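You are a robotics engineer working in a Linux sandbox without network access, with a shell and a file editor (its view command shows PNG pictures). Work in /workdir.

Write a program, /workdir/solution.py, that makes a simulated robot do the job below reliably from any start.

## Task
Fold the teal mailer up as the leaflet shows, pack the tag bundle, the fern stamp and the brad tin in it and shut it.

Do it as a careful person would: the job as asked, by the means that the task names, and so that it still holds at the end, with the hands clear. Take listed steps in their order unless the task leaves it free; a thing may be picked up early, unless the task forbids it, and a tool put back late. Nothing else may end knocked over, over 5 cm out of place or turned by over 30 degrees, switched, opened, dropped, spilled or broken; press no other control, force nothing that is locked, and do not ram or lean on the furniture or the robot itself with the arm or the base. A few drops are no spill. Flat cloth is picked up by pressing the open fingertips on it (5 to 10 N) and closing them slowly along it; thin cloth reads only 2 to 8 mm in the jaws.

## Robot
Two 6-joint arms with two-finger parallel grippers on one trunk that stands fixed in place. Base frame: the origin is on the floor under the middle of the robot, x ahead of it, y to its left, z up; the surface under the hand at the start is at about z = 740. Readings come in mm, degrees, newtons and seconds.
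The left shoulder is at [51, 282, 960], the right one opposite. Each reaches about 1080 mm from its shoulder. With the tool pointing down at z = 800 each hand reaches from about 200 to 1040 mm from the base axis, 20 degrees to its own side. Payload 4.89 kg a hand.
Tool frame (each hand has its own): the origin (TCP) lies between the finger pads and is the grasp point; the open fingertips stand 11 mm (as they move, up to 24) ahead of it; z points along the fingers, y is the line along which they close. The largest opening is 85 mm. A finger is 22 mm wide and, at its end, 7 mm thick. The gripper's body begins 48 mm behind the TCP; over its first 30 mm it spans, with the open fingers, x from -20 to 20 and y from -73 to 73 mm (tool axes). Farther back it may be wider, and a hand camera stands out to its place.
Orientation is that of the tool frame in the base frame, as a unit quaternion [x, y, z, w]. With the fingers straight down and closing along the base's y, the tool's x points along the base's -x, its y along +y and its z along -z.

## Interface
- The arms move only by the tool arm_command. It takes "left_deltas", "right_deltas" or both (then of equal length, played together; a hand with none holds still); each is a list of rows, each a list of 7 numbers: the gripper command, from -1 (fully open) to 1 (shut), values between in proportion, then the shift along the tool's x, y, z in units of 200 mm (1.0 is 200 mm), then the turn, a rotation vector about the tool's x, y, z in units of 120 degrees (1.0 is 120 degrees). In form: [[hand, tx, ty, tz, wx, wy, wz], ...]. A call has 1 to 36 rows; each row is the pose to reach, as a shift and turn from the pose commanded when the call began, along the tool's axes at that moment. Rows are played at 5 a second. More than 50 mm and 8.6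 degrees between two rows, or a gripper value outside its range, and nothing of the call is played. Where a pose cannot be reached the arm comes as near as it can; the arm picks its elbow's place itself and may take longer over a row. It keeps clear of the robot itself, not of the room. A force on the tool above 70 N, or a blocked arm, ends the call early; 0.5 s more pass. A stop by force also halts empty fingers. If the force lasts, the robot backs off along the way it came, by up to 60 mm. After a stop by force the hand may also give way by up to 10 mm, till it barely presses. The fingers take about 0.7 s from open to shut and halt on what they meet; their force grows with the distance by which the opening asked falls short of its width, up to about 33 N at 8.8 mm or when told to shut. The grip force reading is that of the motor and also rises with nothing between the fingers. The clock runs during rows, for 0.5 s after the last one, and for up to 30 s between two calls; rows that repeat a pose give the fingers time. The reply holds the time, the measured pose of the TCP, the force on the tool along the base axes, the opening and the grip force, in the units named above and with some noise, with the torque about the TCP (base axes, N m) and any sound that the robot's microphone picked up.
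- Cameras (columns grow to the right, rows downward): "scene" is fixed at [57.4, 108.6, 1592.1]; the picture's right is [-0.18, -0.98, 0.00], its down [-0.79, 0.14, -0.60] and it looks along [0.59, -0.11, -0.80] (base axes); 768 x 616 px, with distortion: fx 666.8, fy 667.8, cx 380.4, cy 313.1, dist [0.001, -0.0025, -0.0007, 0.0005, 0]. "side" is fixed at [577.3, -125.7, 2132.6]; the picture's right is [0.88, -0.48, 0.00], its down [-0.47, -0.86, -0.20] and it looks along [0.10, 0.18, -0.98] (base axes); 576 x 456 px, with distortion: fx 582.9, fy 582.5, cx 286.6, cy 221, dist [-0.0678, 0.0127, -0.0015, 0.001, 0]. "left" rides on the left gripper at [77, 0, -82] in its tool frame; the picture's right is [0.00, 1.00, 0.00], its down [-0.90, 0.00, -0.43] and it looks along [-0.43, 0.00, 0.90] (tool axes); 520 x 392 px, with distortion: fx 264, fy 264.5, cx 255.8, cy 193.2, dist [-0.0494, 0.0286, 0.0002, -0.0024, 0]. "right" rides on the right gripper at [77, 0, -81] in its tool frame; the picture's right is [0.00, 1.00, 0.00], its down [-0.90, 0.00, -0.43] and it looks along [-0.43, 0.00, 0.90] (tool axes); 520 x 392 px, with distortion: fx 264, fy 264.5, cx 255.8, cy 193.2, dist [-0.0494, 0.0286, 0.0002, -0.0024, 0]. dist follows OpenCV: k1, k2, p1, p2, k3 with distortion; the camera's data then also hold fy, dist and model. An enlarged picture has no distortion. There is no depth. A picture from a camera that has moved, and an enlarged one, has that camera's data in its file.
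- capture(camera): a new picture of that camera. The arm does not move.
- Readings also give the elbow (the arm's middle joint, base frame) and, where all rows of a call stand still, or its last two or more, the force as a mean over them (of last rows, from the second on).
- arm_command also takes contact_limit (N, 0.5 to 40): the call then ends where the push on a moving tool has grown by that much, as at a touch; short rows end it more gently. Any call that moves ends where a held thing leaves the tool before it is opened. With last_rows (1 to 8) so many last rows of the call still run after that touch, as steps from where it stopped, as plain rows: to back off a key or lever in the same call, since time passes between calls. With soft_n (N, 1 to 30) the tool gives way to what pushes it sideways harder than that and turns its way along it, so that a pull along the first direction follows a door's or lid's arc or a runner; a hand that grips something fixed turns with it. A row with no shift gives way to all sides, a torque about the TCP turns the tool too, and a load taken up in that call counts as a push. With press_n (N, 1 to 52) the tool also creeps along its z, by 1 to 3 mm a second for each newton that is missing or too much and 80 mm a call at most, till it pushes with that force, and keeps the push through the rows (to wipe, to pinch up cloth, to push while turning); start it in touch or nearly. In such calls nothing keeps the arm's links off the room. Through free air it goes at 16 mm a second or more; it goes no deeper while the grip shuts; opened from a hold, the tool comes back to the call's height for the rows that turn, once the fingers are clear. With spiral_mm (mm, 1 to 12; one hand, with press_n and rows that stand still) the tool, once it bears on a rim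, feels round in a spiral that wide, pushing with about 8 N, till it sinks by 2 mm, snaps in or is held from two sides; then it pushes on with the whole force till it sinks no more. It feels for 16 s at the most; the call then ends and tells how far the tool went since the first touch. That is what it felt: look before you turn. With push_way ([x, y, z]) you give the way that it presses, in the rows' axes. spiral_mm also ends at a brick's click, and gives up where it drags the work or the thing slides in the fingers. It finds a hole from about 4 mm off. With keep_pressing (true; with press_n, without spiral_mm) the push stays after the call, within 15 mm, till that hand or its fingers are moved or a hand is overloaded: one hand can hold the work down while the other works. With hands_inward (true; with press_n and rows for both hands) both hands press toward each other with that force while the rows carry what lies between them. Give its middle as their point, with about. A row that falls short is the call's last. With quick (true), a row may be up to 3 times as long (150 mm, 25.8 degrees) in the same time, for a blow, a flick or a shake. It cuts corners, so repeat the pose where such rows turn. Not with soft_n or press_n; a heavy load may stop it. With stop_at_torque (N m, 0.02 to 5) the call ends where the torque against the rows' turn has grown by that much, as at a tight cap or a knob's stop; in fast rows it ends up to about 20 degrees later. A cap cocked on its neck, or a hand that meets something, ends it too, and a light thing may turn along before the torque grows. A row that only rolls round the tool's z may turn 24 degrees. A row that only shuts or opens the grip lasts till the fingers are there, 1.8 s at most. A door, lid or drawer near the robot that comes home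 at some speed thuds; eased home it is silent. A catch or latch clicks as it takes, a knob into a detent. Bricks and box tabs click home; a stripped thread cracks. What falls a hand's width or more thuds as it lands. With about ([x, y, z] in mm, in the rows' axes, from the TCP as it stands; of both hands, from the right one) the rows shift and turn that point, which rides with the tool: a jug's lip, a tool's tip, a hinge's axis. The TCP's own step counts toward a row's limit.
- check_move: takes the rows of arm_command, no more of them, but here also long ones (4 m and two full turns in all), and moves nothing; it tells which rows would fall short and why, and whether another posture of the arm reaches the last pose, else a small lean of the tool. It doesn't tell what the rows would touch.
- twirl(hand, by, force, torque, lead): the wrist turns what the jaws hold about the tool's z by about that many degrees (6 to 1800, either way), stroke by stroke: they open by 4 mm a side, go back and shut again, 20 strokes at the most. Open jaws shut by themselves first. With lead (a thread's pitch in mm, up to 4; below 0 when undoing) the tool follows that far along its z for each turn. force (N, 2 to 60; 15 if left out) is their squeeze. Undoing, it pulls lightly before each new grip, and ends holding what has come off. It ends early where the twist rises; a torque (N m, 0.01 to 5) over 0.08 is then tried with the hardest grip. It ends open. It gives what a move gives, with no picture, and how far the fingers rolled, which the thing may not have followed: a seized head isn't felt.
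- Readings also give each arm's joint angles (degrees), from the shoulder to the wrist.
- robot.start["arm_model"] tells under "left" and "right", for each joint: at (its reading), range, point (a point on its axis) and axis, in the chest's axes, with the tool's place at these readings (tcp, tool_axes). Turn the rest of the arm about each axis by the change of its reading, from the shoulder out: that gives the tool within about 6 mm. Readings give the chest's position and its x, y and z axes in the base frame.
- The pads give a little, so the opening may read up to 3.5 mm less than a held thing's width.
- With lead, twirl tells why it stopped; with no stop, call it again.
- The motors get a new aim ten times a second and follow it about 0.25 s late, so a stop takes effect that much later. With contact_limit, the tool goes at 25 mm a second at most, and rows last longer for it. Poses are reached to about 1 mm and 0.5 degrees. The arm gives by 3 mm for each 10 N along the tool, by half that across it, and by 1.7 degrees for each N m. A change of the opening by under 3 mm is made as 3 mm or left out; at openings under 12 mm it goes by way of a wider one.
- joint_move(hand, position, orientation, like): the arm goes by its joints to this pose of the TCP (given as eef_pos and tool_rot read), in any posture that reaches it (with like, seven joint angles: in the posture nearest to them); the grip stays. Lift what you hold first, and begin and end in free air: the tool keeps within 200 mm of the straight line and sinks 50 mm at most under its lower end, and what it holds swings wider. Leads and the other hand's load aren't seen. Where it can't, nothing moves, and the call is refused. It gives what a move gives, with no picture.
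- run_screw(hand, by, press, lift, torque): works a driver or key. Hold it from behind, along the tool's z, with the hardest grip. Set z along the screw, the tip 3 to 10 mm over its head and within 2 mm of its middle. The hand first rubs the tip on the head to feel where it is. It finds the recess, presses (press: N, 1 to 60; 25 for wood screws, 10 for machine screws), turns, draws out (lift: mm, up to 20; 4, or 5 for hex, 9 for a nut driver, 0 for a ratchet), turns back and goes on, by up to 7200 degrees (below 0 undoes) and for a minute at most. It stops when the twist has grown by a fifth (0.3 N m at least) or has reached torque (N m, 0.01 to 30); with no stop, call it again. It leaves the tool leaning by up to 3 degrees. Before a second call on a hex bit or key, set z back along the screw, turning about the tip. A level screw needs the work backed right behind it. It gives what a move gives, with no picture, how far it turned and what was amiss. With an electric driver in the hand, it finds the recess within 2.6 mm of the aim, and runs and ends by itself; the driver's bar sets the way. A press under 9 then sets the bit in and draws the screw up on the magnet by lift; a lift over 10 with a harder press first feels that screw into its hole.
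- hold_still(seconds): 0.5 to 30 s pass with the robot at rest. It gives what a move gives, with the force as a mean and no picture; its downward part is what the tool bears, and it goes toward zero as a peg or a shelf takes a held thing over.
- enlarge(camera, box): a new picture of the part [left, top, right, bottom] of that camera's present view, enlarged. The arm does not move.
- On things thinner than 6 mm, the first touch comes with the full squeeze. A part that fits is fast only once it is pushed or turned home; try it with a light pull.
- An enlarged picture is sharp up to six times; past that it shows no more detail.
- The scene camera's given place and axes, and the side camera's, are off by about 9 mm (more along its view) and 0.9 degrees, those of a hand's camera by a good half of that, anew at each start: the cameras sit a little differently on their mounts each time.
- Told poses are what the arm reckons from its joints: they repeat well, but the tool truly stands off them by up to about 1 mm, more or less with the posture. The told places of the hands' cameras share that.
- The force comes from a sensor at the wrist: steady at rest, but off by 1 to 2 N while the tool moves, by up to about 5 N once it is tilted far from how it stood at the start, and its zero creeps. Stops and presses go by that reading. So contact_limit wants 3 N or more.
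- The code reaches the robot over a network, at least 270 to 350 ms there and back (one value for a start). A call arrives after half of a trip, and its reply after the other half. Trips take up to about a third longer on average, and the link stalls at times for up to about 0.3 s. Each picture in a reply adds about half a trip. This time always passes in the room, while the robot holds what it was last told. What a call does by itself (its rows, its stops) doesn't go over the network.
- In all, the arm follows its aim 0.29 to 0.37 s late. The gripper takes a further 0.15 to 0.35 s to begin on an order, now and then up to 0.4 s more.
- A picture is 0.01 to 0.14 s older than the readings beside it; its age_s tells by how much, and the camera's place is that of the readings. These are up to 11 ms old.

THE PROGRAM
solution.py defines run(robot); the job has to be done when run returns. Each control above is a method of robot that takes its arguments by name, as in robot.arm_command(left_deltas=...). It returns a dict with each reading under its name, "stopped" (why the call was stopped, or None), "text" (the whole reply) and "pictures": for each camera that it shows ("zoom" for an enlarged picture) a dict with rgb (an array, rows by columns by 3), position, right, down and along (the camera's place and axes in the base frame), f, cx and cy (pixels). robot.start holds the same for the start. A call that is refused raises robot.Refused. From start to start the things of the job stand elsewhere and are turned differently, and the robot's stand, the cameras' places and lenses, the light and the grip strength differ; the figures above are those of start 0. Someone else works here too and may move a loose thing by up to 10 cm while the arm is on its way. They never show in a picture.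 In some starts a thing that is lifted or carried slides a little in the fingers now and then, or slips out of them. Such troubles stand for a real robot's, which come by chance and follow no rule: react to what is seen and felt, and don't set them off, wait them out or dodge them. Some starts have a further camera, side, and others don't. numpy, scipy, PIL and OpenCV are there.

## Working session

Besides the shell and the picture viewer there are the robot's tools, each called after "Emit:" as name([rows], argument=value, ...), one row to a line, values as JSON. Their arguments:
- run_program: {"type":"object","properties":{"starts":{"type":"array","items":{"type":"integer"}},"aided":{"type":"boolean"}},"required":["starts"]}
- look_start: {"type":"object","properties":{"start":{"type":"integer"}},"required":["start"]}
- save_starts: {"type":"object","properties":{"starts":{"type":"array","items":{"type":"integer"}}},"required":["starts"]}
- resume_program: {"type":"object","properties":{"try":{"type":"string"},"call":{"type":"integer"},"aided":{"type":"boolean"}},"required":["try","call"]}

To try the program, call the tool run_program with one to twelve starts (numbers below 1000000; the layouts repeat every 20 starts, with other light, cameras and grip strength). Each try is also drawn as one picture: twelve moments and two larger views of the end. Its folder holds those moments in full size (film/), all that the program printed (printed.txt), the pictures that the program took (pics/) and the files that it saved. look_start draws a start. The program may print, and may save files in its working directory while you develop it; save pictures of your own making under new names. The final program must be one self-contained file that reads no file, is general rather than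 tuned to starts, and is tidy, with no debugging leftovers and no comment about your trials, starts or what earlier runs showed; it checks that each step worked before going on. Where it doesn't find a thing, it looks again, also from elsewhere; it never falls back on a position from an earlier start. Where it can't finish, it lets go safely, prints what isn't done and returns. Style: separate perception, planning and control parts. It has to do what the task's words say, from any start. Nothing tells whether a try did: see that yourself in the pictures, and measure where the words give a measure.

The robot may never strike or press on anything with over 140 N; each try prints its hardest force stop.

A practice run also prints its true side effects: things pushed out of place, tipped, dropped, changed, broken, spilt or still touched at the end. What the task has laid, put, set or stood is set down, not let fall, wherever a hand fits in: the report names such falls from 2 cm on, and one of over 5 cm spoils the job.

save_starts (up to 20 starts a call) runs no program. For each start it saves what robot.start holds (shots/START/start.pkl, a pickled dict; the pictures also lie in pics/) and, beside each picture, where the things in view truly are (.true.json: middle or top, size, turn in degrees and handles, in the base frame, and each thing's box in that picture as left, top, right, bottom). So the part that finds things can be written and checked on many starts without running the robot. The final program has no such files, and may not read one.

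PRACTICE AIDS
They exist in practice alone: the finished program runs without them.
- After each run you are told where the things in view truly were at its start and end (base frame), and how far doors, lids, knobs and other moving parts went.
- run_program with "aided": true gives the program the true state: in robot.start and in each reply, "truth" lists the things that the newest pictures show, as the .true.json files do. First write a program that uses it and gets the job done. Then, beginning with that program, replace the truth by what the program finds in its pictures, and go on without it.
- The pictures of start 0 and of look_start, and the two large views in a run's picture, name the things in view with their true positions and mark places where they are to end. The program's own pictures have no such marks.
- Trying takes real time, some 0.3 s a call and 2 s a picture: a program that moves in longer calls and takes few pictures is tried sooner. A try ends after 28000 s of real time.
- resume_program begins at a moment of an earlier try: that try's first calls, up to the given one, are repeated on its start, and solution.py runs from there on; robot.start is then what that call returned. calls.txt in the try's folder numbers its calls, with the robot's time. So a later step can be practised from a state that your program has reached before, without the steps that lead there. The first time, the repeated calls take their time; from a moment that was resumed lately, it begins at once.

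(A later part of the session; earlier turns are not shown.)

```bash
cd /workdir; cat dev/parts/p5*.py; cat dev/wrap.py
```

```text
# ======================================================================================
# The job
# ======================================================================================

class Lost(Exception):
    """The job cannot go on."""


class Job:
    """Looks, plans the next step, does it and looks again, till no step is left."""

    def __init__(self, robot):
        self.arms = Arms(robot)
        self.eyes = Eyes(robot, self.arms)
        self.scene = Scene()
        self.rng = np.random.default_rng(0)
        self.first_views = [self.eyes.view(camera, robot.start) for camera in robot.start["pictures"]]

    @property
    def mailer(self):
        return self.scene.mailer

    def note(self, **facts):
        self.scene = replace(self.scene, **facts)

    # ---- moving through free air

    def route(self, hand, goal):
        arms = self.arms
        arms.settle(hand)
        return plan_route(self.scene, hand, arms.aim[hand], goal, arms.balls(other(hand)), arms.load[hand], self.rng)

    def travel(self, hand, goal):
        route = self.route(hand, goal)
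        if route is None:
            raise Trouble(f"no free way for the {hand} hand")
        self.follow(hand, route)

    def follow(self, hand, route):
        self.arms.move(hand, *route, step=45, pause=1)
        self.arms.settle(hand)
        if np.linalg.norm(self.arms.aim[hand].position - route[-1].position) > 10:
            raise Trouble(f"the {hand} hand fell short of its goal")

    def arrange(self, goals):
        """Bring both hands to their goals, in whichever order the way is free."""
        for hand in goals:
            if route := self.route(hand, goals[hand]):
                self.follow(hand, route)
                return self.travel(other(hand), goals[other(hand)])
        self.travel("right", rest_poses()["right"])
        for hand in HANDS:
            self.travel(hand, goals[hand])

    def let_go(self, hand):
        """Let go of the card and lift the hand off it."""
        arms = self.arms
        with suppress(Trouble):
            if arms.aim[hand].opening < 10 and arms.opening(hand) > 1:
                arms.grip(hand, 28)
            if arms.aim[hand].position[2] < TABLE_Z + 140:
                if lift := plan_lift(hand, arms.aim[hand], arms.balls(other(hand))):
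                    arms.move(hand, lift[0], lift[-1], step=25)
        arms.settle(hand)

    # ---- looking

    def survey(self):
        """Find the mailer and the room, and learn from the flat blank how the cameras sit."""
        eyes = self.eyes
        for ahead, aside in ((380, 380), (450, 250), (300, 550)):
            self.arrange(rest_poses(ahead, aside))
            views = eyes.look()
            mailer = search_mailer(views, Mailer(550, 0, 0), 560, 180)
            mailer = fit_mailer(views, mailer, (), eyes.mounts, [*HANDS, *eyes.fixed], (16, 10, 5, 3))
            if overlap(views, mailer) < 0.85:
                eyes.mounts.clear()
                continue
            self.find_room(views + self.first_views, mailer)
            for roll, flip, distance in ((90, 1, 340), (90, -1, 260), (0, 1, 300)):
                self.arrange(plan_lookouts(self.scene, roll, [flip], distance))
                views += eyes.look(HANDS)
            mailer = fit_mailer(views, mailer, (), eyes.mounts, [*HANDS, *eyes.fixed], (10, 5, 3, 2))
            if min(overlap([view], mailer) for view in views[-6:]) > 0.9:
                self.find_room(views + self.first_views, mailer)
                for name in ITEMS:
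                    self.find_loose(name, views)
                return
        raise Lost("the mailer was not found")

    def find_room(self, views, mailer):
        for view in views:
            view.mount(self.eyes.mounts[view.camera])
        table = self.scene.table
        table = find_table(views, table, 80, 6) if table else find_table(views, Place(mailer.x, mailer.y, -90), 400, 90)
        self.note(mailer=mailer, table=table, leaflet=find_leaflet(views, table))

    def find_loose(self, name, views):
        """Where an item lies on the table; if these views do not show it, a hand looks from other places."""
        table = self.scene.table
        for x in (None, 200, 0, -200):
            if x is not None:
                spot = Mailer(0, 0, 0).at(table.place(x, -120, 0))
                plan = plan_pair(self.scene, [Lookout(spot, flip, azimuth, 0, 350) for azimuth in (-90, -135, 180, -45)
                                              for flip in FLIPS], standbys(self.mailer), [self.mailer], floor=BARE)
                if plan.work:
                    with suppress(Trouble):
                        self.take_places(plan)
                views = self.eyes.look()
            place = name in self.scene.items and find_near(views, self.scene, name)
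            if place := place or find_on_table(views, self.scene, name):
                self.scene = self.scene.with_item(name, place)
                return
        raise Lost(f"the {name} was not found")

    def locate(self, views, hinges=()):
        """Measure the mailer's place and some of its hinges; if it is not about where it was, search for it."""
        mailer = fit_mailer(views, self.mailer, hinges)
        if overlap(views, mailer) < 0.88:
            found = search_mailer(views, self.mailer, 144, 48)
            if found.distance(mailer) > 10 and overlap(views, found) > overlap(views, mailer):
                mailer = fit_mailer(views, found, hinges)
        self.note(mailer=self.mailer.at(mailer).folded({name: mailer.angle(name) for name in hinges}))

    def measure(self, outcomes):
        """Look which of some sets of angles the mailer is nearest to, and fit it from there; returns the views."""
        views = self.eyes.look()
        self.note(mailer=likeliest(views, [self.mailer.folded(angles) for angles in outcomes] + [self.mailer]))
        self.locate(views, outcomes[0])
        return views

    def inspect(self, step):
        """Look the work over from both sides, to see what a step has left and where the items are."""
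        with suppress(Trouble):
            self.arrange(plan_lookouts(self.scene))
        views = self.measure(step.outcomes() if step else [{}])
        if isinstance(step, Pack):
            if place := find_in_tray(views, self.scene, step.name):
                self.scene = self.scene.with_packed(step.name, self.mailer.local(place.origin)[:2])
            elif step.done(self.scene) and (place := find_on_table(views, self.scene, step.name)):
                self.scene = self.scene.with_item(step.name, place)
        for name in ITEMS:
            if name not in self.scene.packed:
                self.find_loose(name, views)

    def aimed(self, grip):
        """Look again from close by, and set a grip to where the mailer now lies."""
        self.locate(self.eyes.look())
        if self.mailer.distance(grip.mailer) > 25:
            raise Trouble("the mailer has moved")
        return replace(grip, mailer=self.mailer)

    # ---- the steps

    def take_places(self, plan):
        self.arrange({plan.hand: plan.work.key_poses()[0], other(plan.hand): plan.hold.key_poses()[0]})

    def hold_down(self, plan):
        """Put the holding hand on the mailer, and return the working hand's grip for where it then lies."""
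        hand, hold = other(plan.hand), self.aimed(plan.hold)
        if isinstance(hold, Pinch):
            self.arms.move(hand, hold.pose(30), step=20)
            pinch(self.arms, hand, hold.layers)
        else:
            self.arms.move(hand, hold.pose(12), hold.pose(4), step=25)
            self.arms.press(hand, hold.force)
        return self.aimed(plan.work)

    def fold_flap(self, plan):
        flap, front = self.hold_down(plan), isinstance(plan.step, FrontWall)
        if max(flap.mailer.angle(name) for name in plan.step.result) < 10:
            pry_flap(self.arms, plan.hand, flap, 8, 33 if front else 42, rigid=True)
        else:
            reach_under(self.arms, plan.hand, flap)
        crease_flap(self.arms, plan.hand, flap, 15 if front else 0)

    def fold_by_fork(self, plan):
        fork, ear = self.hold_down(plan), isinstance(plan.step, FrontEar)
        turn_fork(self.arms, plan.hand, fork, 15 if ear else 0)
        if ear:
            right_front_wall(self.arms, plan.hand, fork)
        leave_fork(self.arms, plan.hand, fork)

    def raise_back_wall(self, hand, lever):
        """Leaves the hand holding the wall up and pressing the mailer down."""
        for _ in range(5):
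            self.measure([{"back": angle} for angle in range(0, 57, 3)])
            lever = replace(lever, mailer=self.mailer)
            stroke = lever.next_stroke()
            lever_back_wall(self.arms, hand, lever, stroke)
            if stroke is lever.STROKES[-1]:
                return self.arms.press(hand, 20)
            ease_back_wall(self.arms, hand, lever, stroke)
            self.note(mailer=self.mailer.folded({"back": 0.4 * stroke.most}))
        raise Trouble("the back wall takes no crease")

    def fold_back_wall(self, plan):
        self.raise_back_wall(plan.hand, self.hold_down(plan))
        hand = other(plan.hand)
        self.let_go(hand)
        self.note(mailer=self.mailer.folded({"back": 88}))
        self.travel(hand, SideGrip.on(self.mailer, plan.step.side).key_poses()[0])
        self.measure([{"back": angle} for angle in (88, 92, 84, 80, 76, 72)])
        if not 84 < self.mailer.angle("back") < 91.5:
            raise Trouble(f"the back wall stands at {self.mailer.angle('back'):.0f} degrees")
        self.roll_in(hand, SideGrip.on(self.mailer, plan.step.side))

    def fold_side_wall(self, plan):
        self.roll_in(plan.hand, self.hold_down(plan))

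    def roll_in(self, hand, side):
        """Roll a side wall in from however it stands, till its tab clicks."""
        arms, clicks = self.arms, self.arms.clicks
        for _ in range(7):
            rolled, outer = self.mailer.rolled(side.side), self.mailer.angle(("outer", side.side))
            if rolled or outer > 27:
                if roll_side_wall(arms, hand, side, side.RIGHTING if rolled else side.STANDING + side.WIPING):
                    seat_side_wall(arms, hand, side)
                if arms.clicks > clicks:
                    return
                if rolled:
                    nudge_front_wall(arms, hand, side)
                arms.move(hand, side.over(*side.RIGHTING[0]), side.over(*side.READY), pause=1)
            else:
                if outer < 10:
                    pry_flap(arms, hand, side, 4.5, 42, rigid=False)
                else:
                    reach_under(arms, hand, side)
                raise_side_flap(arms, hand, side)
            self.measure(SideWall(side.side).outcomes())
            side = replace(side, mailer=self.mailer)
        raise Trouble("the side wall's tab did not click home")

    def crease_wing(self, plan):
        squeeze_wing(self.arms, plan.hand, self.hold_down(plan))

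    def shut(self, plan):
        shut_lid(self.arms, plan.hand, self.hold_down(plan))

    def slide(self, plan):
        arms, hand, slide = self.arms, plan.hand, self.aimed(plan.work)
        arms.move(hand, slide.pose(32), step=20)
        pinch(arms, hand)
        arms.move(hand, *slide.along(0)[1:], step=10, pause=1)
        self.note(mailer=self.mailer.at(slide.places[-1]))

    def pack(self, plan):
        arms, hand, grip, name = self.arms, plan.hand, plan.work, plan.step.name
        seen = find_near(self.eyes.look([hand]), self.scene, name)
        if not seen:
            self.scene = self.scene.without(name)
            raise Trouble(f"the {name} has moved")
        twist = 0 if seen.face.round else wrap(2 * (seen.yaw - self.scene.items[name].yaw)) / 2
        grip = replace(grip, pick=Place(seen.x, seen.y, grip.pick.yaw + twist))
        take_item(arms, hand, grip)
        self.scene, arms.load[hand] = self.scene.without(name), grip.length
        try:
            self.put_in(hand, grip)
        except Trouble:
            self.put_back(hand, grip)
            raise
        finally:
            arms.load[hand] = 0
            if name not in self.scene.packed:
                self.scene = self.scene.with_item(name, seen)

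    def put_in(self, hand, grip):
        arms = self.arms
        if carry := plan_carry(self.scene, hand, grip, arms.balls(other(hand))):
            arms.move(hand, *carry, step=32, pause=1)
        else:
            arms.move(hand, grip.taking(90, grip.tight), step=20)
            self.travel(hand, grip.putting(90, grip.tight))
        grip = self.aimed(grip)
        arms.move(hand, grip.putting(82, grip.tight))
        if not holds_item(arms, hand, grip):
            raise Trouble(f"the {grip.name} slipped out of the fingers")
        if set_down(arms, hand, grip.putting(0, grip.tight)) > 28:
            arms.move(hand, grip.putting(90, grip.tight), step=20)
            raise Trouble(f"the {grip.name} met something on its way into the tray")
        arms.load[hand] = 0
        arms.grip(hand, grip.loose)
        self.scene = self.scene.with_packed(grip.name, grip.berth.spot)
        arms.move(hand, grip.putting(90, grip.loose), step=20)
        if grip.berth.lengthwise:
            shove_item(arms, hand, grip)

    def put_back(self, hand, grip):
        """Set an item that is still in the fingers down where it was taken from, or else where the hand is."""
        arms = self.arms
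        if arms.load[hand] and holds_item(arms, hand, grip):
            with suppress(Trouble):
                self.travel(hand, grip.taking(90, grip.tight))
            height = arms.aim[hand].position[2] - grip.taking(0, grip.tight).position[2]
            set_down(arms, hand, arms.aim[hand].moved(-height * UP))
            arms.load[hand] = 0
            arms.grip(hand, grip.wide)

    def do(self, plan):
        routine = {FrontWall: self.fold_flap, BackEar: self.fold_flap, FrontEar: self.fold_by_fork,
                   BackWall: self.fold_back_wall, SideWall: self.fold_side_wall, Pack: self.pack,
                   Wing: self.fold_by_fork, WingCrease: self.crease_wing, Tuck: self.fold_by_fork,
                   Shut: self.shut}.get(type(plan.step), self.slide)
        try:
            self.take_places(plan)
            routine(plan)
        except Trouble as trouble:
            print(f"trouble with '{plan.step or 'slide the mailer'}': {trouble}")
        for hand in (plan.hand, other(plan.hand)):
            self.let_go(hand)
        self.inspect(plan.step)

    def work(self):
        attempts = Counter()
        while due_stages(self.scene):
            plan = plan_next(self.scene, self.rng)
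            if plan.slack < BARE:
                raise Lost("there is no room for the next step")
            attempts[str(plan.step)] += 1
            if attempts[str(plan.step)] > (5 if plan.step else 12):
                raise Lost(f"'{plan.step}' keeps failing")
            self.do(plan)


def run(robot):
    job = Job(robot)
    try:
        job.survey()
        job.work()
        print("The mailer is folded, packed and shut.")
    except (Lost, Trouble, robot.Refused) as reason:
        for hand in HANDS:
            job.let_go(hand)
        stages = due_stages(job.scene) if job.mailer else STAGES
        print(f"Stopped: {reason}. Not done:", "; ".join(str(stage[0]) for stage in stages))

# ---------------- development wrapper ----------------
import pickle,time as _time,traceback
THR=0.9
LOG=open('log.txt','w'); np.set_printoptions(precision=1,suppress=True,linewidth=200)
def log(*a): print(*a,file=LOG); LOG.flush()
def print(*a,_p=print,**k):
    _p(*a,**k)
    if 'file' not in k: _p(*a,file=LOG); LOG.flush()
class Proxy:
    def __init__(s,r): s.r=r; s.start=r.start; s.Refused=r.Refused; s.n=RESUME[0] if RESUME else 0; s.T={}; s.t=0; s.job=None; s.last={}; s.foot={}; s.see(r.start)
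    def see(s,r):
        t=r.get('truth',[]); t=t['things'] if isinstance(t,dict) else t
        s.T.update({x['name']:x for x in t}); s.t=r.get('time_s',s.t)
    def __getattr__(s,k):
        def f(**kw):
            r=getattr(s.r,k)(**kw); s.n+=1; s.see(r)
            if r.get('stopped'): log(f'   #{s.n} STOP',r['stopped'][:110])
            for l in r['text'].split('\n'):
                if 'heard' in l or 'short' in l or 'reach' in l: log(f'   #{s.n}',l[:160])
            if 'would meet' in r['text'] and k=='arm_command':
                a,b=[body_balls(h,np.delete(np.array([r[h+'_joint angles']],float),2,1),[min(85,r[h+'_opening'])])[0] for h in HANDS]
                g=cdist(a[:,:3],b[:,:3])-a[:,3:]-b[:,3]; i,j=np.unravel_index(g.argmin(),g.shape); log('      gap',g.min().round(1),i,j,r['left_joint angles'],r['right_joint angles'])
            if VERBOSE and k!='capture' and s.job and s.job.mailer and re.search(VERBOSE,s.job.doing):
                m=s.job.mailer; h=[x for x in HANDS if x+'_deltas' in kw]; M=true_mailer(s.T); t=''
                for x in h:
                    P=Pose(np.array(r[x+'_eef_pos']),Rotation.from_quat(r[x+'_tool_rot']).as_matrix(),min(85,r[x+'_opening']))
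                    t+=f"{x[0]} {m.local(P.tips())} o{r[x+'_opening']:.1f} F{np.array(r[x+'_contact_force'])@m.axes} M{np.array(r[x+'_moment'])@m.axes*10} oF{np.array(r[other(x)+'_contact_force'])@m.axes} oM{np.array(r[other(x)+'_moment'])@m.axes*10}"
                if M:
                    t+=f' box{m.local(M.origin)[:2]}{wrap(M.yaw-m.yaw):.1f} '+' '.join(f'{short(n)}={a:.1f}' for n,a in M.angles.items() if abs(a-s.last.get(n,0))>THR)
                    s.last.update({n:a for n,a in M.angles.items() if abs(a-s.last.get(n,0))>THR})
                    for sd in SIDES:
                        o,tt,i=(M.angle((k,sd)) for k in ('outer','top','inner'))
                        if o>70 and tt+i>140 and s.foot.get(sd)!=(o,tt,i):
                            s.foot={**s.foot,sd:(o,tt,i)}; t+=f" foot{'LR'[sd>0]}=({88.2+67*cos(o)+6.9*cos(o+tt)+65.3*cos(o+tt+i):.1f},{1.5+67*sin(o)+6.9*sin(o+tt)+65.3*sin(o+tt+i):.1f}|{o},{tt},{i})"
                    for it in ITEMS:
                        if it in s.job.doing and it in s.T: t+=f" {m.local(s.T[it]['centre'])} {wrap(s.T[it]['yaw']-m.yaw):.0f} {s.T[it]['tilt']}"
                log(f'      .{s.n}',t)
            if k=='capture' and SAVE: pickle.dump({**s.job.arms.reply,**r},open(f'c{s.n:04d}.pkl','wb'))
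            return r
        return f
NAMES={'front wall':'front','back wall':'back','lid':'lid','tuck flap':'tuck'}
for _s,_n in ((-1,'left'),(1,'right')): NAMES.update({_n+' front ear':('front ear',_s),_n+' back ear':('back ear',_s),_n+' lid wing':('wing',_s),_n+' outer wall':('outer',_s),_n+' wall top':('top',_s),_n+' inner wall':('inner',_s)})
def short(n): return n[0].upper() if isinstance(n,str) else ''.join(w[0] for w in n[0].split())+'LR'[n[1]>0]
def true_mailer(T):
    A=[];B=[]
    for k,p in {'teal mailer':(0,0),'teal mailer front wall':(0,-51.5),'teal mailer back wall':(0,51.5),'teal mailer left outer wall':(-88.2,0),'teal mailer right outer wall':(88.2,0)}.items():
        if k in T: A.append(p); B.append(T[k].get('pivot',T[k]['centre'])[:2])
    if not A: return None
    ax=[np.degrees(np.arctan2(T[k]['axis'][1],T[k]['axis'][0]))+d for k,d in (('teal mailer back wall',0),('teal mailer front wall',180),('teal mailer left outer wall',-90),('teal mailer right outer wall',90)) if k in T]
    if 'teal mailer' in T: ax.append(T['teal mailer']['yaw'])
    yaw=ax[0]+np.mean([wrap(a-ax[0]) for a in ax]); c=(np.array(B)-np.array(A)@turn(UP,yaw)[:2,:2].T).mean(0)
    return Mailer(c[0],c[1],yaw,{v:T['teal mailer '+k]['now'] for k,v in NAMES.items() if 'teal mailer '+k in T})
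class DevJob(Job):
    def __init__(s,robot): s.p=robot; s.doing=''; s.count=0; Job.__init__(s,robot); robot.job=s
    def report(s,tag,full=True):
        m=s.mailer; M=true_mailer(s.p.T); e=''
        if M: e=f'err {M.local(m.origin)[:2]} {wrap(m.yaw-M.yaw):.1f} '
        if full: e+=' '.join(f'{short(n)}={m.angle(n):.0f}'+(f'/{M.angle(n):.0f}' if M and n in M.angles else '') for n in PANELS if abs(m.angle(n))>2 or (M and abs(M.angle(n))>2))
        log(f'{tag} #{s.p.n} t={s.p.t:.0f}',e)
    def locate(s,views,hinges=()):
        b=s.mailer; Job.locate(s,views,hinges); s.ov=overlap(views,s.mailer)
    def measure(s,o):
        v=Job.measure(s,o)
        if list(o[0])==['back']: M=true_mailer(s.p.T); s.report(f'   back {s.mailer.angle("back"):.1f}/{M.angle("back") if M else 0}',False)
        return v
    def aimed(s,grip):
        try: return Job.aimed(s,grip)
        finally: s.report(f'   aim moved={s.mailer.distance(grip.mailer):.1f} ov={s.ov:.2f}',isinstance(grip,(SideGrip,LidGrip)))
    def state(s):
        pl=lambda p:(round(float(p.x),2),round(float(p.y),2),round(float(p.yaw),2))
        open('states.txt','a').write(repr((s.p.n,pl(s.scene.table),pl(s.scene.leaflet),pl(s.mailer),{k:round(float(v),1) for k,v in s.mailer.angles.items()},{k:(*pl(v),ITEMS[k].faces.index(v.face)) for k,v in s.scene.items.items()},{k:tuple(map(float,v)) for k,v in s.scene.packed.items()},{k:[round(float(x),3) for x in v] for k,v in s.eyes.mounts.items()}))+'\n')
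    def survey(s):
        if RESUME:
            _,t,l,m,a,i,p,mo=RESUME; s.scene=Scene(Place(*t),Place(*l),Mailer(*m,a),{k:Lying(*v[:3],ITEMS[k].faces[(*v,0)[3]]) for k,v in i.items()},p if isinstance(p,dict) else {k:ITEMS[k].berths[0].spot for k in p}); s.eyes.mounts.update({k:np.array(v) for k,v in mo.items()}); s.eyes.fixed=[k for k in mo if k not in HANDS]
            for h in HANDS:
                if s.arms.aim[h].opening>82: s.arms.aim[h]=s.arms.aim[h].opened(OPEN)
            return
        Job.survey(s); s.report('survey'); s.state()
        log('   mounts',{k:v for k,v in s.eyes.mounts.items()})
    def inspect(s,expected):
        Job.inspect(s,expected); s.report(f'  inspect ov={s.ov:.2f}'); s.state()
        M=true_mailer(s.p.T)
        if M and 'pack' in s.doing: log('   packed',[(M.local(s.p.T[k]['centre']),round(wrap(s.p.T[k]['yaw']-M.yaw)),s.p.T[k]['tilt']) for k in ITEMS if k in s.scene.packed and k in s.p.T])
    def do(s,plan):
        s.doing=str(plan.step or 'slide'); s.count+=1
        if (UNTIL and re.search(UNTIL,s.doing)) or s.count>STEPS: raise Lost('until')
        log(f'{plan.step or "slide to "+str(np.array([*s.scene.table.local(plan.work.places[-1].origin)[:2],wrap(plan.work.places[-1].yaw-s.scene.table.yaw)]))} [{plan.hand} slack {plan.slack:.0f}] #{s.p.n} real={_time.time()-T0:.0f}')
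        Job.do(s,plan)
_run=run; _Job=Job
def run(robot):
    global T0
    T0=_time.time(); job=DevJob(Proxy(robot))
    try:
        job.survey(); job.work(); print('DONE')
    except Exception as e:
        print('ENDED',repr(e)[:200]); log(traceback.format_exc()[-900:] if not isinstance(e,Lost) else '')
def begin(robot,doing='x'):
    global T0
    T0=_time.time(); job=DevJob(Proxy(robot)); job.survey(); job.doing=doing
    return job
def usetruth(job):
    job.eyes.look(); M=true_mailer(job.p.T); job.note(mailer=replace(M,angles={**job.mailer.angles,**M.angles}))
```

```bash
cd /workdir; sed -n 1,430p dev/parts/p3*.py
```

```text
# ======================================================================================
# Planning
# ======================================================================================

AMPLE, GOOD, SCANT, BARE = 30.0, 18.0, 8.0, 3.0  # grades of the room that a plan leaves

# ---- grips: the ways to put a hand to the work ---------------------------------------

@dataclass(frozen=True, eq=False)
class Grip:
    """key_poses() samples a grip's path, from where the hand waits before it begins."""
    mailer: Mailer
    flip: int
    clear_of_card = slice(0, 1)  # which of the arm's balls have to keep off upright card
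    top_rating = AMPLE

    def footing(self):
        """The points that need the table under them."""
        return [self.mailer.origin]


@dataclass(frozen=True, eq=False)
class Lookout(Grip):
    """The hand points at the mailer from above."""
    azimuth: float
    roll: float
    distance: float = 300.0
    clear_of_card = slice(None)

    def key_poses(self):
        corners = self.mailer.local(self.mailer.corners())
        middle = (corners.min(0) + corners.max(0)) * (0.5, 0.35, 0.35)
        back = leaning(heading(self.azimuth), 27)
        return [tool_at(self.mailer, middle + self.distance * back, back, heading(self.azimuth + self.roll), OPEN,
                        self.flip)]


@dataclass(frozen=True, eq=False)
class Press(Grip):
    """Two spread fingertips hold flat card down on the table."""
    spot: tuple
    azimuth: float
    lean: float
    force = 28
    clear_of_card = slice(None)

    def pose(self, lift):
        return tool_at(self.mailer, (*self.spot, CARD + 11 * sin(self.lean) + lift),
                       leaning(heading(self.azimuth), self.lean), heading(self.azimuth + 90), 60, self.flip)

    def key_poses(self):
        return [self.pose(90), self.pose(45), self.pose(0)]


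@dataclass(frozen=True, eq=False)
class RimPress(Grip):
    """Two fingertips hold the tray down by the top of a side wall."""
    side: int
    force = 25

    def pose(self, lift):
        return tool_at(self.mailer, (self.side * 92, -22, 69 + lift), leaning(self.side * U, 25), V, 36, self.flip)

    def key_poses(self):
        return [self.pose(50).moved(self.mailer.vector(self.side * 50 * U)), self.pose(0)]


@dataclass(frozen=True, eq=False)
class Pinch(Grip):
    """The fingers take some layers of upright card from above."""
    tips: tuple
    across: np.ndarray
    layers: int

    def pose(self, opening, lift=0):
        return tool_at(self.mailer, self.tips + lift * UP, UP, self.across, 0, self.flip).opened(opening)

    def key_poses(self):
        return [self.pose(32, 90), self.pose(32)]


@dataclass(frozen=True, eq=False)
class Slide(Pinch):
    """A pinch that takes the mailer through some places."""
    places: list

    def along(self, opening):
        return [replace(self, mailer=self.mailer.at(place)).pose(opening) for place in self.places]

    def key_poses(self):
        return [self.pose(32, 90), *self.along(32)[::2]]


@dataclass(frozen=True, eq=False)
class FlapGrip(Grip):
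    """A fingertip at the free edge of a flap that lies flat; the hand stands over the card."""
    hinge: np.ndarray
    outward: np.ndarray
    length: float
    most: float

    def pose(self, out, height, lean=3.5, opening=OPEN):
        return tool_at(self.mailer, self.hinge + out * self.outward + height * UP, leaning(self.outward, lean),
                       self.outward, opening, self.flip, finger=1)

    def scoop(self, out, height):
        return self.pose(out, max(height, 4.5), 25, 30)

    def push(self, angle):
        """The fingertip behind the flap, which stands at `angle`."""
        along, behind = np.array([cos(angle), sin(angle)]), 1.5 * np.array([sin(angle), 1 - cos(angle)])
        inset = along if angle >= 65 else np.array([sin(25), cos(25)])
        return self.scoop(*(self.length * along + behind - 12 * inset))

    def key_poses(self):
        return [self.pose(self.length + 6, 100), self.pose(self.length + 6, 0), self.scoop(self.length + 12, 6),
                *(self.push(angle) for angle in np.linspace(45, self.most, 4))]

    def footing(self):
        reach = self.hinge + (self.length + 13) * self.outward
        return self.mailer.point([reach + s * 11 * np.cross(UP, self.outward) for s in SIDES])


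@dataclass(frozen=True, eq=False)
class SideGrip(FlapGrip):
    """The path that lifts a side flap and rolls it over the ears into the tray.

    Of the two creases at the wall's top, the one that gives first takes most of the fold, and the tab reaches its
    slot only if that is the outer one. So the finger stands the flap up straight and then wipes low across it.
    """
    # the inner finger's distance from the tray's middle and its height, the opening, and the hand's outward lean
    READY = (235, 110, 50, 30)
    STANDING = ((218, 66, 50, 30), (187, 83, 50, 30), (168, 99, 50, 30), (147, 108, 50, 30), (117, 96, 50, 30))
    WIPING = ((96, 81, 50, 30), (86, 80, 50, 27), (76, 79, 50, 20), (66, 77, 50, 10), (54, 70, 50, 0),
              (45, 54, 50, 0), (47, 44, 46, 0))
    # A wall that has sprung open again is stood up by the outer finger.
    RIGHTING = ((100, 110, 85, 30), (78, 82, 85, 30), (51, 85, 85, 30), (35, 88, 85, 30), (25, 78, 75, 20),
                (45, 62, 50, 10), *WIPING[-2:])
    # The finger rises as it pushes the inner wall home, or the wall's foot would jam on the base.
    FLATTENING = ((55, 30, 38), (60, 14, 33), (76, 27, 33), (76, 27, 17), (84, 27, 0))

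    @classmethod
    def on(cls, mailer, side):
        return cls(mailer, -side, np.array([side * 158.6, -5, 0]), side * U, 68.8, 80)

    @property
    def side(self):
        return int(self.outward[0])

    def push(self, angle):
        """The fingertip behind the inner wall while the outer wall stands at `angle`."""
        def way(degrees):
            return np.array([cos(degrees), sin(degrees)])
        slope = 1.5 * angle
        edge = (np.array([SIDE_HINGE - abs(self.hinge[0]), 1.5]) + WALL * way(angle) + WALL_TOP * way(1.25 * angle)
                + INNER_WALL * way(slope) + 1.5 * way(slope - 90))
        return self.scoop(*(edge - 14 * way(max(slope, 65))))

    def over(self, out, height, opening, lean=0, v=-10):
        """The hand with the pad of its inner finger `out` from the tray's middle."""
        return tool_at(self.mailer, (self.side * out, v, height), leaning(self.outward, lean), -U, opening,
                       finger=self.side)

    def key_poses(self):
        rows = (self.STANDING[0], *self.WIPING[::3], self.FLATTENING[1])
        return super().key_poses() + [self.over(*row) for row in rows]


@dataclass(frozen=True)
class Stroke:
    """Takes the back wall from `least` degrees or more to `most`.

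    The hand leans from the wall's normal, with its fingertips `along` the wall and `out` from it.
    """
    least: float
    most: float
    lean: float
    along: float
    out: float


@dataclass(frozen=True, eq=False)
class Lever(Grip):
    """The fingers hold a creased back ear and lever the back wall up with it, stroke by stroke.

    In the last stroke they hold it so low that they come to rest on the base just as the wall stands upright.
    """
    side: int
    STROKES = (Stroke(0, 54, 25, 28, 12), Stroke(14, 78, 48, 20, 18), Stroke(28, 87, 68, 5, 25))

    def next_stroke(self):
        return [stroke for stroke in self.STROKES if stroke.least <= max(0, self.mailer.angle("back"))][-1]

    def pose(self, stroke, angle, opening):
        wall = self.mailer.folded({"back": angle}).panels["back"]
        tips = (self.side * EAR_HINGE, HALF_DEPTH + stroke.along, stroke.out)
        return tool_at(wall, tips, leaning(V, stroke.lean), -U, 0).opened(opening)

    def watching(self):
        """Above the ears, with the lid in sight."""
        return tool_at(self.mailer, (self.side * EAR_HINGE, 10, 125), leaning(-V, 25), -U, 35)

    def key_poses(self):
        poses = [self.watching()]
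        for stroke in self.STROKES:
            around = self.pose(stroke, stroke.least, 35)
            poses += [around.moved(60 * UP), around, self.pose(stroke, stroke.most, 0)]
        return poses


class LeverHold(Lever):
    """The end of the last stroke, where the hand stays till a side wall locks the back wall."""

    def key_poses(self):
        return super().key_poses()[-1:]


@dataclass(frozen=True, eq=False)
class Fork(Grip):
    """The fingers straddle a flap that is clear of the table, and turn with it."""
    name: object
    tips: tuple
    back: np.ndarray
    most: float
    rest: float
    sidestep: float = 0.0

    def pose(self, angle, opening, clear=0.0):
        """With `clear` from 0 to 1 the fingers draw off the flap."""
        shift = clear * (65 * self.back + self.sidestep * np.append(PANELS[self.name].outward, 0))
        flap = self.mailer.folded({self.name: angle}).panels[self.name]
        return tool_at(flap, self.tips + shift, self.back, UP, 6, self.flip).opened(opening)

    def key_poses(self):
        now = self.mailer.angle(self.name)
        return [self.pose(now, 38, 1), *(self.pose(angle, 6) for angle in np.linspace(now, self.most, 4)),
                self.pose(self.rest, 30, 1)]


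@dataclass(frozen=True, eq=False)
class WingSqueeze(Grip):
    """From the side, the fingers close round a half folded wing and the lid and fold it flat."""
    side: int
    PATH = ((165, 30, 8), (120, 30, 6), (85, 32, 5), (62, 34, 4), (56, 22, 3), (52, 12, 2), (50, 0, 0))

    def pose(self, out, before, behind):
        """The fingers' pads stand `before` and `behind` the lid."""
        return tool_at(self.mailer.panels["lid"], (self.side * out, 170.5, (before - behind) / 2),
                       V + self.side * U, UP, before + behind, self.flip)

    def key_poses(self):
        return [self.pose(*self.PATH[k]) for k in (0, 3, -1)]


@dataclass(frozen=True, eq=False)
class LidGrip(Grip):
    """One finger bends the tuck flap in and the other brings the lid down, till the flap is in the tray."""
    along: float
    # the lid's angle and the tuck flap's
    TUCKING = ((4, 35), (20, 48), (28, 62), (35, 75), (38, 90), (42, 105), (47, 115), (54, 116), (61, 115), (67, 112))
    # the lid's angle, the finger's distance from the lid's end, the hand's lean and its opening
    SHUTTING = ((68, 45, 15, 58), (69, 45, 10, 72), (70, 45, 5, 85), (74, 40, 0, 85), (80, 35, 0, 85),
                (85, 30, 0, 85), (89, 25, 0, 85), (92, 25, 0, 85), (94, 25, 0, 85))

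    def on_lid(self, lid, from_end):
        return LID_HINGE + self.along * U + (LID - from_end) * leaning(-V, lid) + 1.5 * leaning(-V, lid - 90)

    def tucking(self, lid, tuck, lift=0):
        facing = lid + tuck - 90
        end = LID_HINGE + self.along * U + LID * leaning(-V, lid)
        front = end + (37 - max(0, lid - 45) / 4) * leaning(-V, lid + tuck) + 1.5 * leaning(-V, facing)
        span = self.on_lid(lid, 45) - front
        lean, opening = np.degrees(np.arctan2(span[2], span[1])), np.linalg.norm(span)
        if lean < 0:
            from_end = (end[2] - front[2]) / cos(lid)
            lean, opening = 0, (self.on_lid(lid, from_end) - front)[1] if from_end > 5 else 70
        front = front + (lift + 7 * max(0, sin(lean - facing))) * leaning(-V, facing)
        return tool_at(self.mailer, front, leaning(-V, lean), leaning(-V, lean + 90), opening, self.flip, finger=1)

    def shutting(self, lid, from_end, lean, opening):
        return tool_at(self.mailer, self.on_lid(lid, from_end), leaning(-V, lean), leaning(-V, lean + 90), opening,
                       self.flip, finger=-1)

    def key_poses(self):
        return [self.tucking(*self.TUCKING[0], 10).moved(50 * UP), *(self.tucking(*row) for row in self.TUCKING[::3]),
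                self.shutting(*self.SHUTTING[-1])]


@dataclass(frozen=True, eq=False)
class ItemGrip(Grip):
    """The hand takes an item leaning as it has to in the tray, where it fits only when closing along u.

    As a last resort it slants toward the robot besides, to reach farther, or it stacks the item on another.
    """
    name: str
    size: tuple
    berth: Berth
    pick: Place
    slant: float
    stacked: bool
    clear_of_card = slice(-FINGER_BALLS)

    top_rating = property(lambda self: SCANT if self.slant or self.stacked else AMPLE)
    width = property(lambda self: self.size[self.berth.lengthwise])
    length = property(lambda self: self.size[not self.berth.lengthwise])
    wide = property(lambda self: self.width + 18)
    loose = property(lambda self: self.width + 5)
    tight = property(lambda self: self.width - 12)

    def over(self, place, height, opening, slant=0):
        back = unit(leaning(-V, self.berth.lean) - sin(slant) * unit(place.origin * (1, 1, 0)) @ place.axes)
        lowest_corner = np.abs(back[:2]) @ (self.width / 2, 11)
        return tool_at(place, (0, 0, 3 + lowest_corner + height), back, -U, self.width).opened(opening)

    def taking(self, height, opening):
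        return self.over(self.pick, height, opening, self.slant)

    def putting(self, height, opening):
        return self.over(self.mailer.place(*self.berth.spot, 0), CARD + height, opening)

    def shoving(self, along, height):
        """The shut fingers in the tray, level with the item."""
        return tool_at(self.mailer, (along, self.berth.spot[1], 9 + height), leaning(-V, self.berth.lean), -U, 0)

    def key_poses(self):
        return [self.taking(90, self.wide), self.taking(0, self.wide),
                self.putting(90, self.width), self.putting(0, self.width)]


# ---- the steps of the job ------------------------------------------------------------

FLIPS = (1, -1)


def presses(mailer, side, us, vs, azimuths):
    """Ways to hold the blank down, given for work on its right side."""
    return [Press(mailer, flip, (side * u, v), 90 + side * (azimuth - 90), lean)
            for v, u, azimuth, lean, flip in itertools.product(vs, us, azimuths, (20, 35), FLIPS)]


def rim_presses(mailer, side):
    return [RimPress(mailer, -side, side)]


def standbys(mailer):
    """Places for a hand that has nothing to hold."""
    return [Lookout(mailer, flip, azimuth, 90, distance) for distance in (380, 520)
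            for azimuth in (180, 0, 150, 30, 210, -30) for flip in FLIPS]


FLAT, RAISED, SPRUNG, LOCKED = (0, 0, 0), (33, 4, 6), (50, 48, 64), (90, 90, 90)


def side_wall(side, shape=LOCKED):
    return {(part, side): angle for part, angle in zip(("outer", "top", "inner"), shape)}


@dataclass(frozen=True)
class Step:
    """`result` holds the angles that a step leaves; it is done when they are no more than `leeway` short.

    works(scene) lists grips for the working hand, holds(mailer) grips for the other one.
    """
    side: int
    leeway = 15

    def __str__(self):
        return self.words.format("left" if self.side < 0 else "right")

    def done(self, scene):
        return all(scene.mailer.angle(name) > angle - self.leeway for name, angle in self.result.items())

    def ready(self, scene):
        return True

    def outcomes(self):
        """The angles that the step may leave, the intended ones first."""
        return [self.result] + [{name: short} for name, angle in self.result.items() for short in range(0, angle, 6)]

    def after(self, scene):
        return replace(scene, mailer=scene.mailer.folded(self.outcomes()[0]))

    def shapes(self, mailer):
        """The shapes of the mailer that the holding hand has to keep clear of."""
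        return [mailer, mailer.folded(self.result)]


class FrontWall(Step):
    words, result = "fold the front wall up", {"front": 89}

    def outcomes(self):
        """Folding the wall far over bends its ears back."""
        return [{**self.result, **{("front ear", side): -20 for side in SIDES}}] + super().outcomes()[1:]

    def works(self, scene):
        return [FlapGrip(scene.mailer, flip, np.array([self.side * 45, -HALF_DEPTH, 0]), -V, WALL, 156)
                for flip in FLIPS]

    def holds(self, mailer):
        return presses(mailer, self.side, (-35, -50), (36,), (130, 110, 150, 90))

    def shapes(self, mailer):
        return [mailer.folded({"front": angle}) for angle in (88, 145)]


class FrontEar(Step):
    words = "fold the {} front ear in"
    result = property(lambda self: {("front ear", self.side): 87})

    def works(self, scene):
        return [Fork(scene.mailer, flip, ("front ear", self.side), (self.side * 121, -81.5, 0), -V, 150, 88)
                for flip in FLIPS]

    def holds(self, mailer):
        return presses(mailer, self.side, (-30, -50), (30, 45), (150, 180, 120))


class BackEar(Step):
    words = "crease the {} back ear"
    result = property(lambda self: {("back ear", self.side): 89})

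    def works(self, scene):
        return [FlapGrip(scene.mailer, flip, np.array([self.side * EAR_HINGE, 80, 0]), self.side * U, EAR, 168)
                for flip in FLIPS]

    def holds(self, mailer):
        return presses(mailer, self.side, (-30, -50), (60, 45), (180, 150, 210, 120))


class BackWall(Step):
```

```bash
cd /workdir; cat runs/084_start118/states.txt | cut -c1-200; sed -n 245,530p runs/084_start118/calls.txt | cut -c1-200 | awk 'NR<60 || NR>230'
```

```text
(20, (683.5, 125.6, -45.0), (840.5, -5.4, -49.0), (415.12, 155.59, -40.3), {}, {'tag bundle': (813.0, -111.4, -41.0, 0), 'fern stamp': (630.0, -91.4, -145.0, 0), 'brad tin': (678.0, -146.9, -45.0, 0)}
(56, (683.5, 125.6, -45.0), (840.5, -5.4, -49.0), (415.34, 155.68, -40.33), {('back ear', 1): 88.9}, {'tag bundle': (813.5, -110.9, -41.0, 0), 'fern stamp': (630.5, -91.4, -145.0, 0), 'brad tin': (677
(74, (683.5, 125.6, -45.0), (840.5, -5.4, -49.0), (458.28, 158.35, -67.85), {('back ear', 1): 88.9}, {'tag bundle': (812.5, -110.9, -41.0, 0), 'fern stamp': (630.0, -91.4, 33.0, 0), 'brad tin': (677.5
(111, (683.5, 125.6, -45.0), (840.5, -5.4, -49.0), (461.07, 159.87, -68.81), {('back ear', 1): 88.9, 'front': 88.5, ('front ear', -1): -19.3, ('front ear', 1): -18.4}, {'tag bundle': (813.0, -110.9, -
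(141, (683.5, 125.6, -45.0), (840.5, -5.4, -49.0), (461.3, 160.32, -68.9), {('back ear', 1): 88.9, 'front': 88.5, ('front ear', -1): -19.3, ('front ear', 1): 87.6}, {'tag bundle': (812.5, -110.9, -41.
(176, (683.5, 125.6, -45.0), (840.5, -5.4, -49.0), (461.68, 159.95, -68.87), {('back ear', 1): 88.9, 'front': 88.5, ('front ear', -1): -19.3, ('front ear', 1): 87.6, ('back ear', -1): 89.1}, {'tag bun
(206, (683.5, 125.6, -45.0), (840.5, -5.4, -49.0), (462.14, 160.02, -68.92), {('back ear', 1): 88.9, 'front': 88.5, ('front ear', -1): 86.2, ('front ear', 1): 87.6, ('back ear', -1): 89.1}, {'tag bund
(523, (683.5, 125.6, -45.0), (840.5, -5.4, -49.0), (413.88, 219.04, -88.08), {('back ear', 1): 88.9, 'front': 88.5, ('front ear', -1): 86.2, ('front ear', 1): 87.6, ('back ear', -1): 89.1, 'back': 0.5
(544, (683.5, 125.6, -45.0), (840.5, -5.4, -49.0), (440.8, 262.87, -90.65), {('back ear', 1): 88.9, 'front': 88.5, ('front ear', -1): 86.2, ('front ear', 1): 87.6, ('back ear', -1): 89.1, 'back': 0.5,
(564, (683.5, 125.6, -45.0), (840.5, -5.4, -49.0), (462.2, 215.67, -77.58), {('back ear', 1): 88.9, 'front': 88.5, ('front ear', -1): 86.2, ('front ear', 1): 87.6, ('back ear', -1): 89.1, 'back': 0.5,
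(576, (683.5, 125.6, -45.0), (840.5, -5.4, -49.0), (496.59, 220.9, -76.07), {('back ear', 1): 88.9, 'front': 88.5, ('front ear', -1): 86.2, ('front ear', 1): 87.6, ('back ear', -1): 89.1, 'back': 0.0,
245 687.1 s arm_command
246 689.3 s arm_command
247 691.0 s arm_command
248 692.6 s arm_command
249 699.1 s arm_command
250 699.5 s capture
251 700.0 s capture
252 700.5 s capture
253 701.0 s capture
254 703.5 s arm_command
255 705.0 s arm_command
256 707.6 s arm_command
257 709.2 s arm_command
258 710.8 s arm_command
259 712.4 s arm_command
260 714.0 s arm_command
261 715.6 s arm_command
262 717.2 s arm_command
263 718.6 s arm_command
264 720.8 s arm_command
265 725.8 s arm_command
266 728.7 s arm_command
267 730.9 s arm_command
268 731.2 s capture
269 731.7 s capture
270 732.2 s capture
271 732.7 s capture
272 735.0 s arm_command
273 737.2 s arm_command
274 739.2 s arm_command
275 741.0 s arm_command
276 743.2 s arm_command
277 745.2 s arm_command
278 746.8 s arm_command
279 748.4 s arm_command
280 750.0 s arm_command
281 752.3 s arm_command
282 754.1 s arm_command
283 756.4 s arm_command
284 757.8 s arm_command
285 759.6 s arm_command
286 761.8 s arm_command
287 763.8 s arm_command
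288 765.6 s arm_command
289 766.8 s arm_command
290 769.3 s arm_command
291 775.7 s arm_command
292 777.7 s arm_command
293 779.9 s arm_command
294 781.8 s arm_command
295 783.7 s arm_command
296 785.0 s arm_command
297 786.9 s arm_command
298 793.3 s arm_command
299 795.4 s arm_command
300 797.5 s arm_command
301 799.6 s arm_command
302 801.7 s arm_command
303 803.1 s arm_command
475 1203.7 s arm_command
476 1205.7 s arm_command
477 1208.0 s arm_command
478 1210.3 s arm_command
479 1212.2 s arm_command
480 1218.5 s arm_command
481 1220.5 s arm_command
482 1222.7 s arm_command
483 1225.2 s arm_command
484 1227.0 s arm_command
485 1233.4 s arm_command
486 1235.4 s arm_command
487 1237.6 s arm_command
488 1240.0 s arm_command
489 1241.8 s arm_command
490 1248.2 s arm_command
491 1249.8 s arm_command
492 1251.1 s arm_command
493 1254.0 s arm_command
494 1256.0 s arm_command
495 1257.8 s arm_command
496 1259.6 s arm_command
497 1261.9 s arm_command
498 1263.3 s arm_command
499 1266.1 s arm_command
500 1266.5 s capture
501 1267.0 s capture
502 1267.5 s capture
503 1268.0 s capture
504 1270.4 s arm_command
505 1272.6 s arm_command
506 1274.6 s arm_command
507 1276.4 s arm_command
508 1278.0 s arm_command
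509 1279.6 s arm_command
510 1281.2 s arm_command
511 1282.8 s arm_command
512 1284.4 s arm_command
513 1287.0 s arm_command
514 1289.8 s arm_command
515 1292.4 s arm_command
516 1303.1 s arm_command
517 1304.3 s arm_command
518 1313.1 s arm_command
519 1316.3 s arm_command
520 1316.7 s capture
521 1317.2 s capture
522 1317.7 s capture
523 1318.3 s capture
524 1335.9 s arm_command
525 1338.3 s arm_command
526 1346.6 s arm_command
527 1354.2 s arm_command
528 1354.5 s capture
529 1355.0 s capture
530 1355.5 s capture
```

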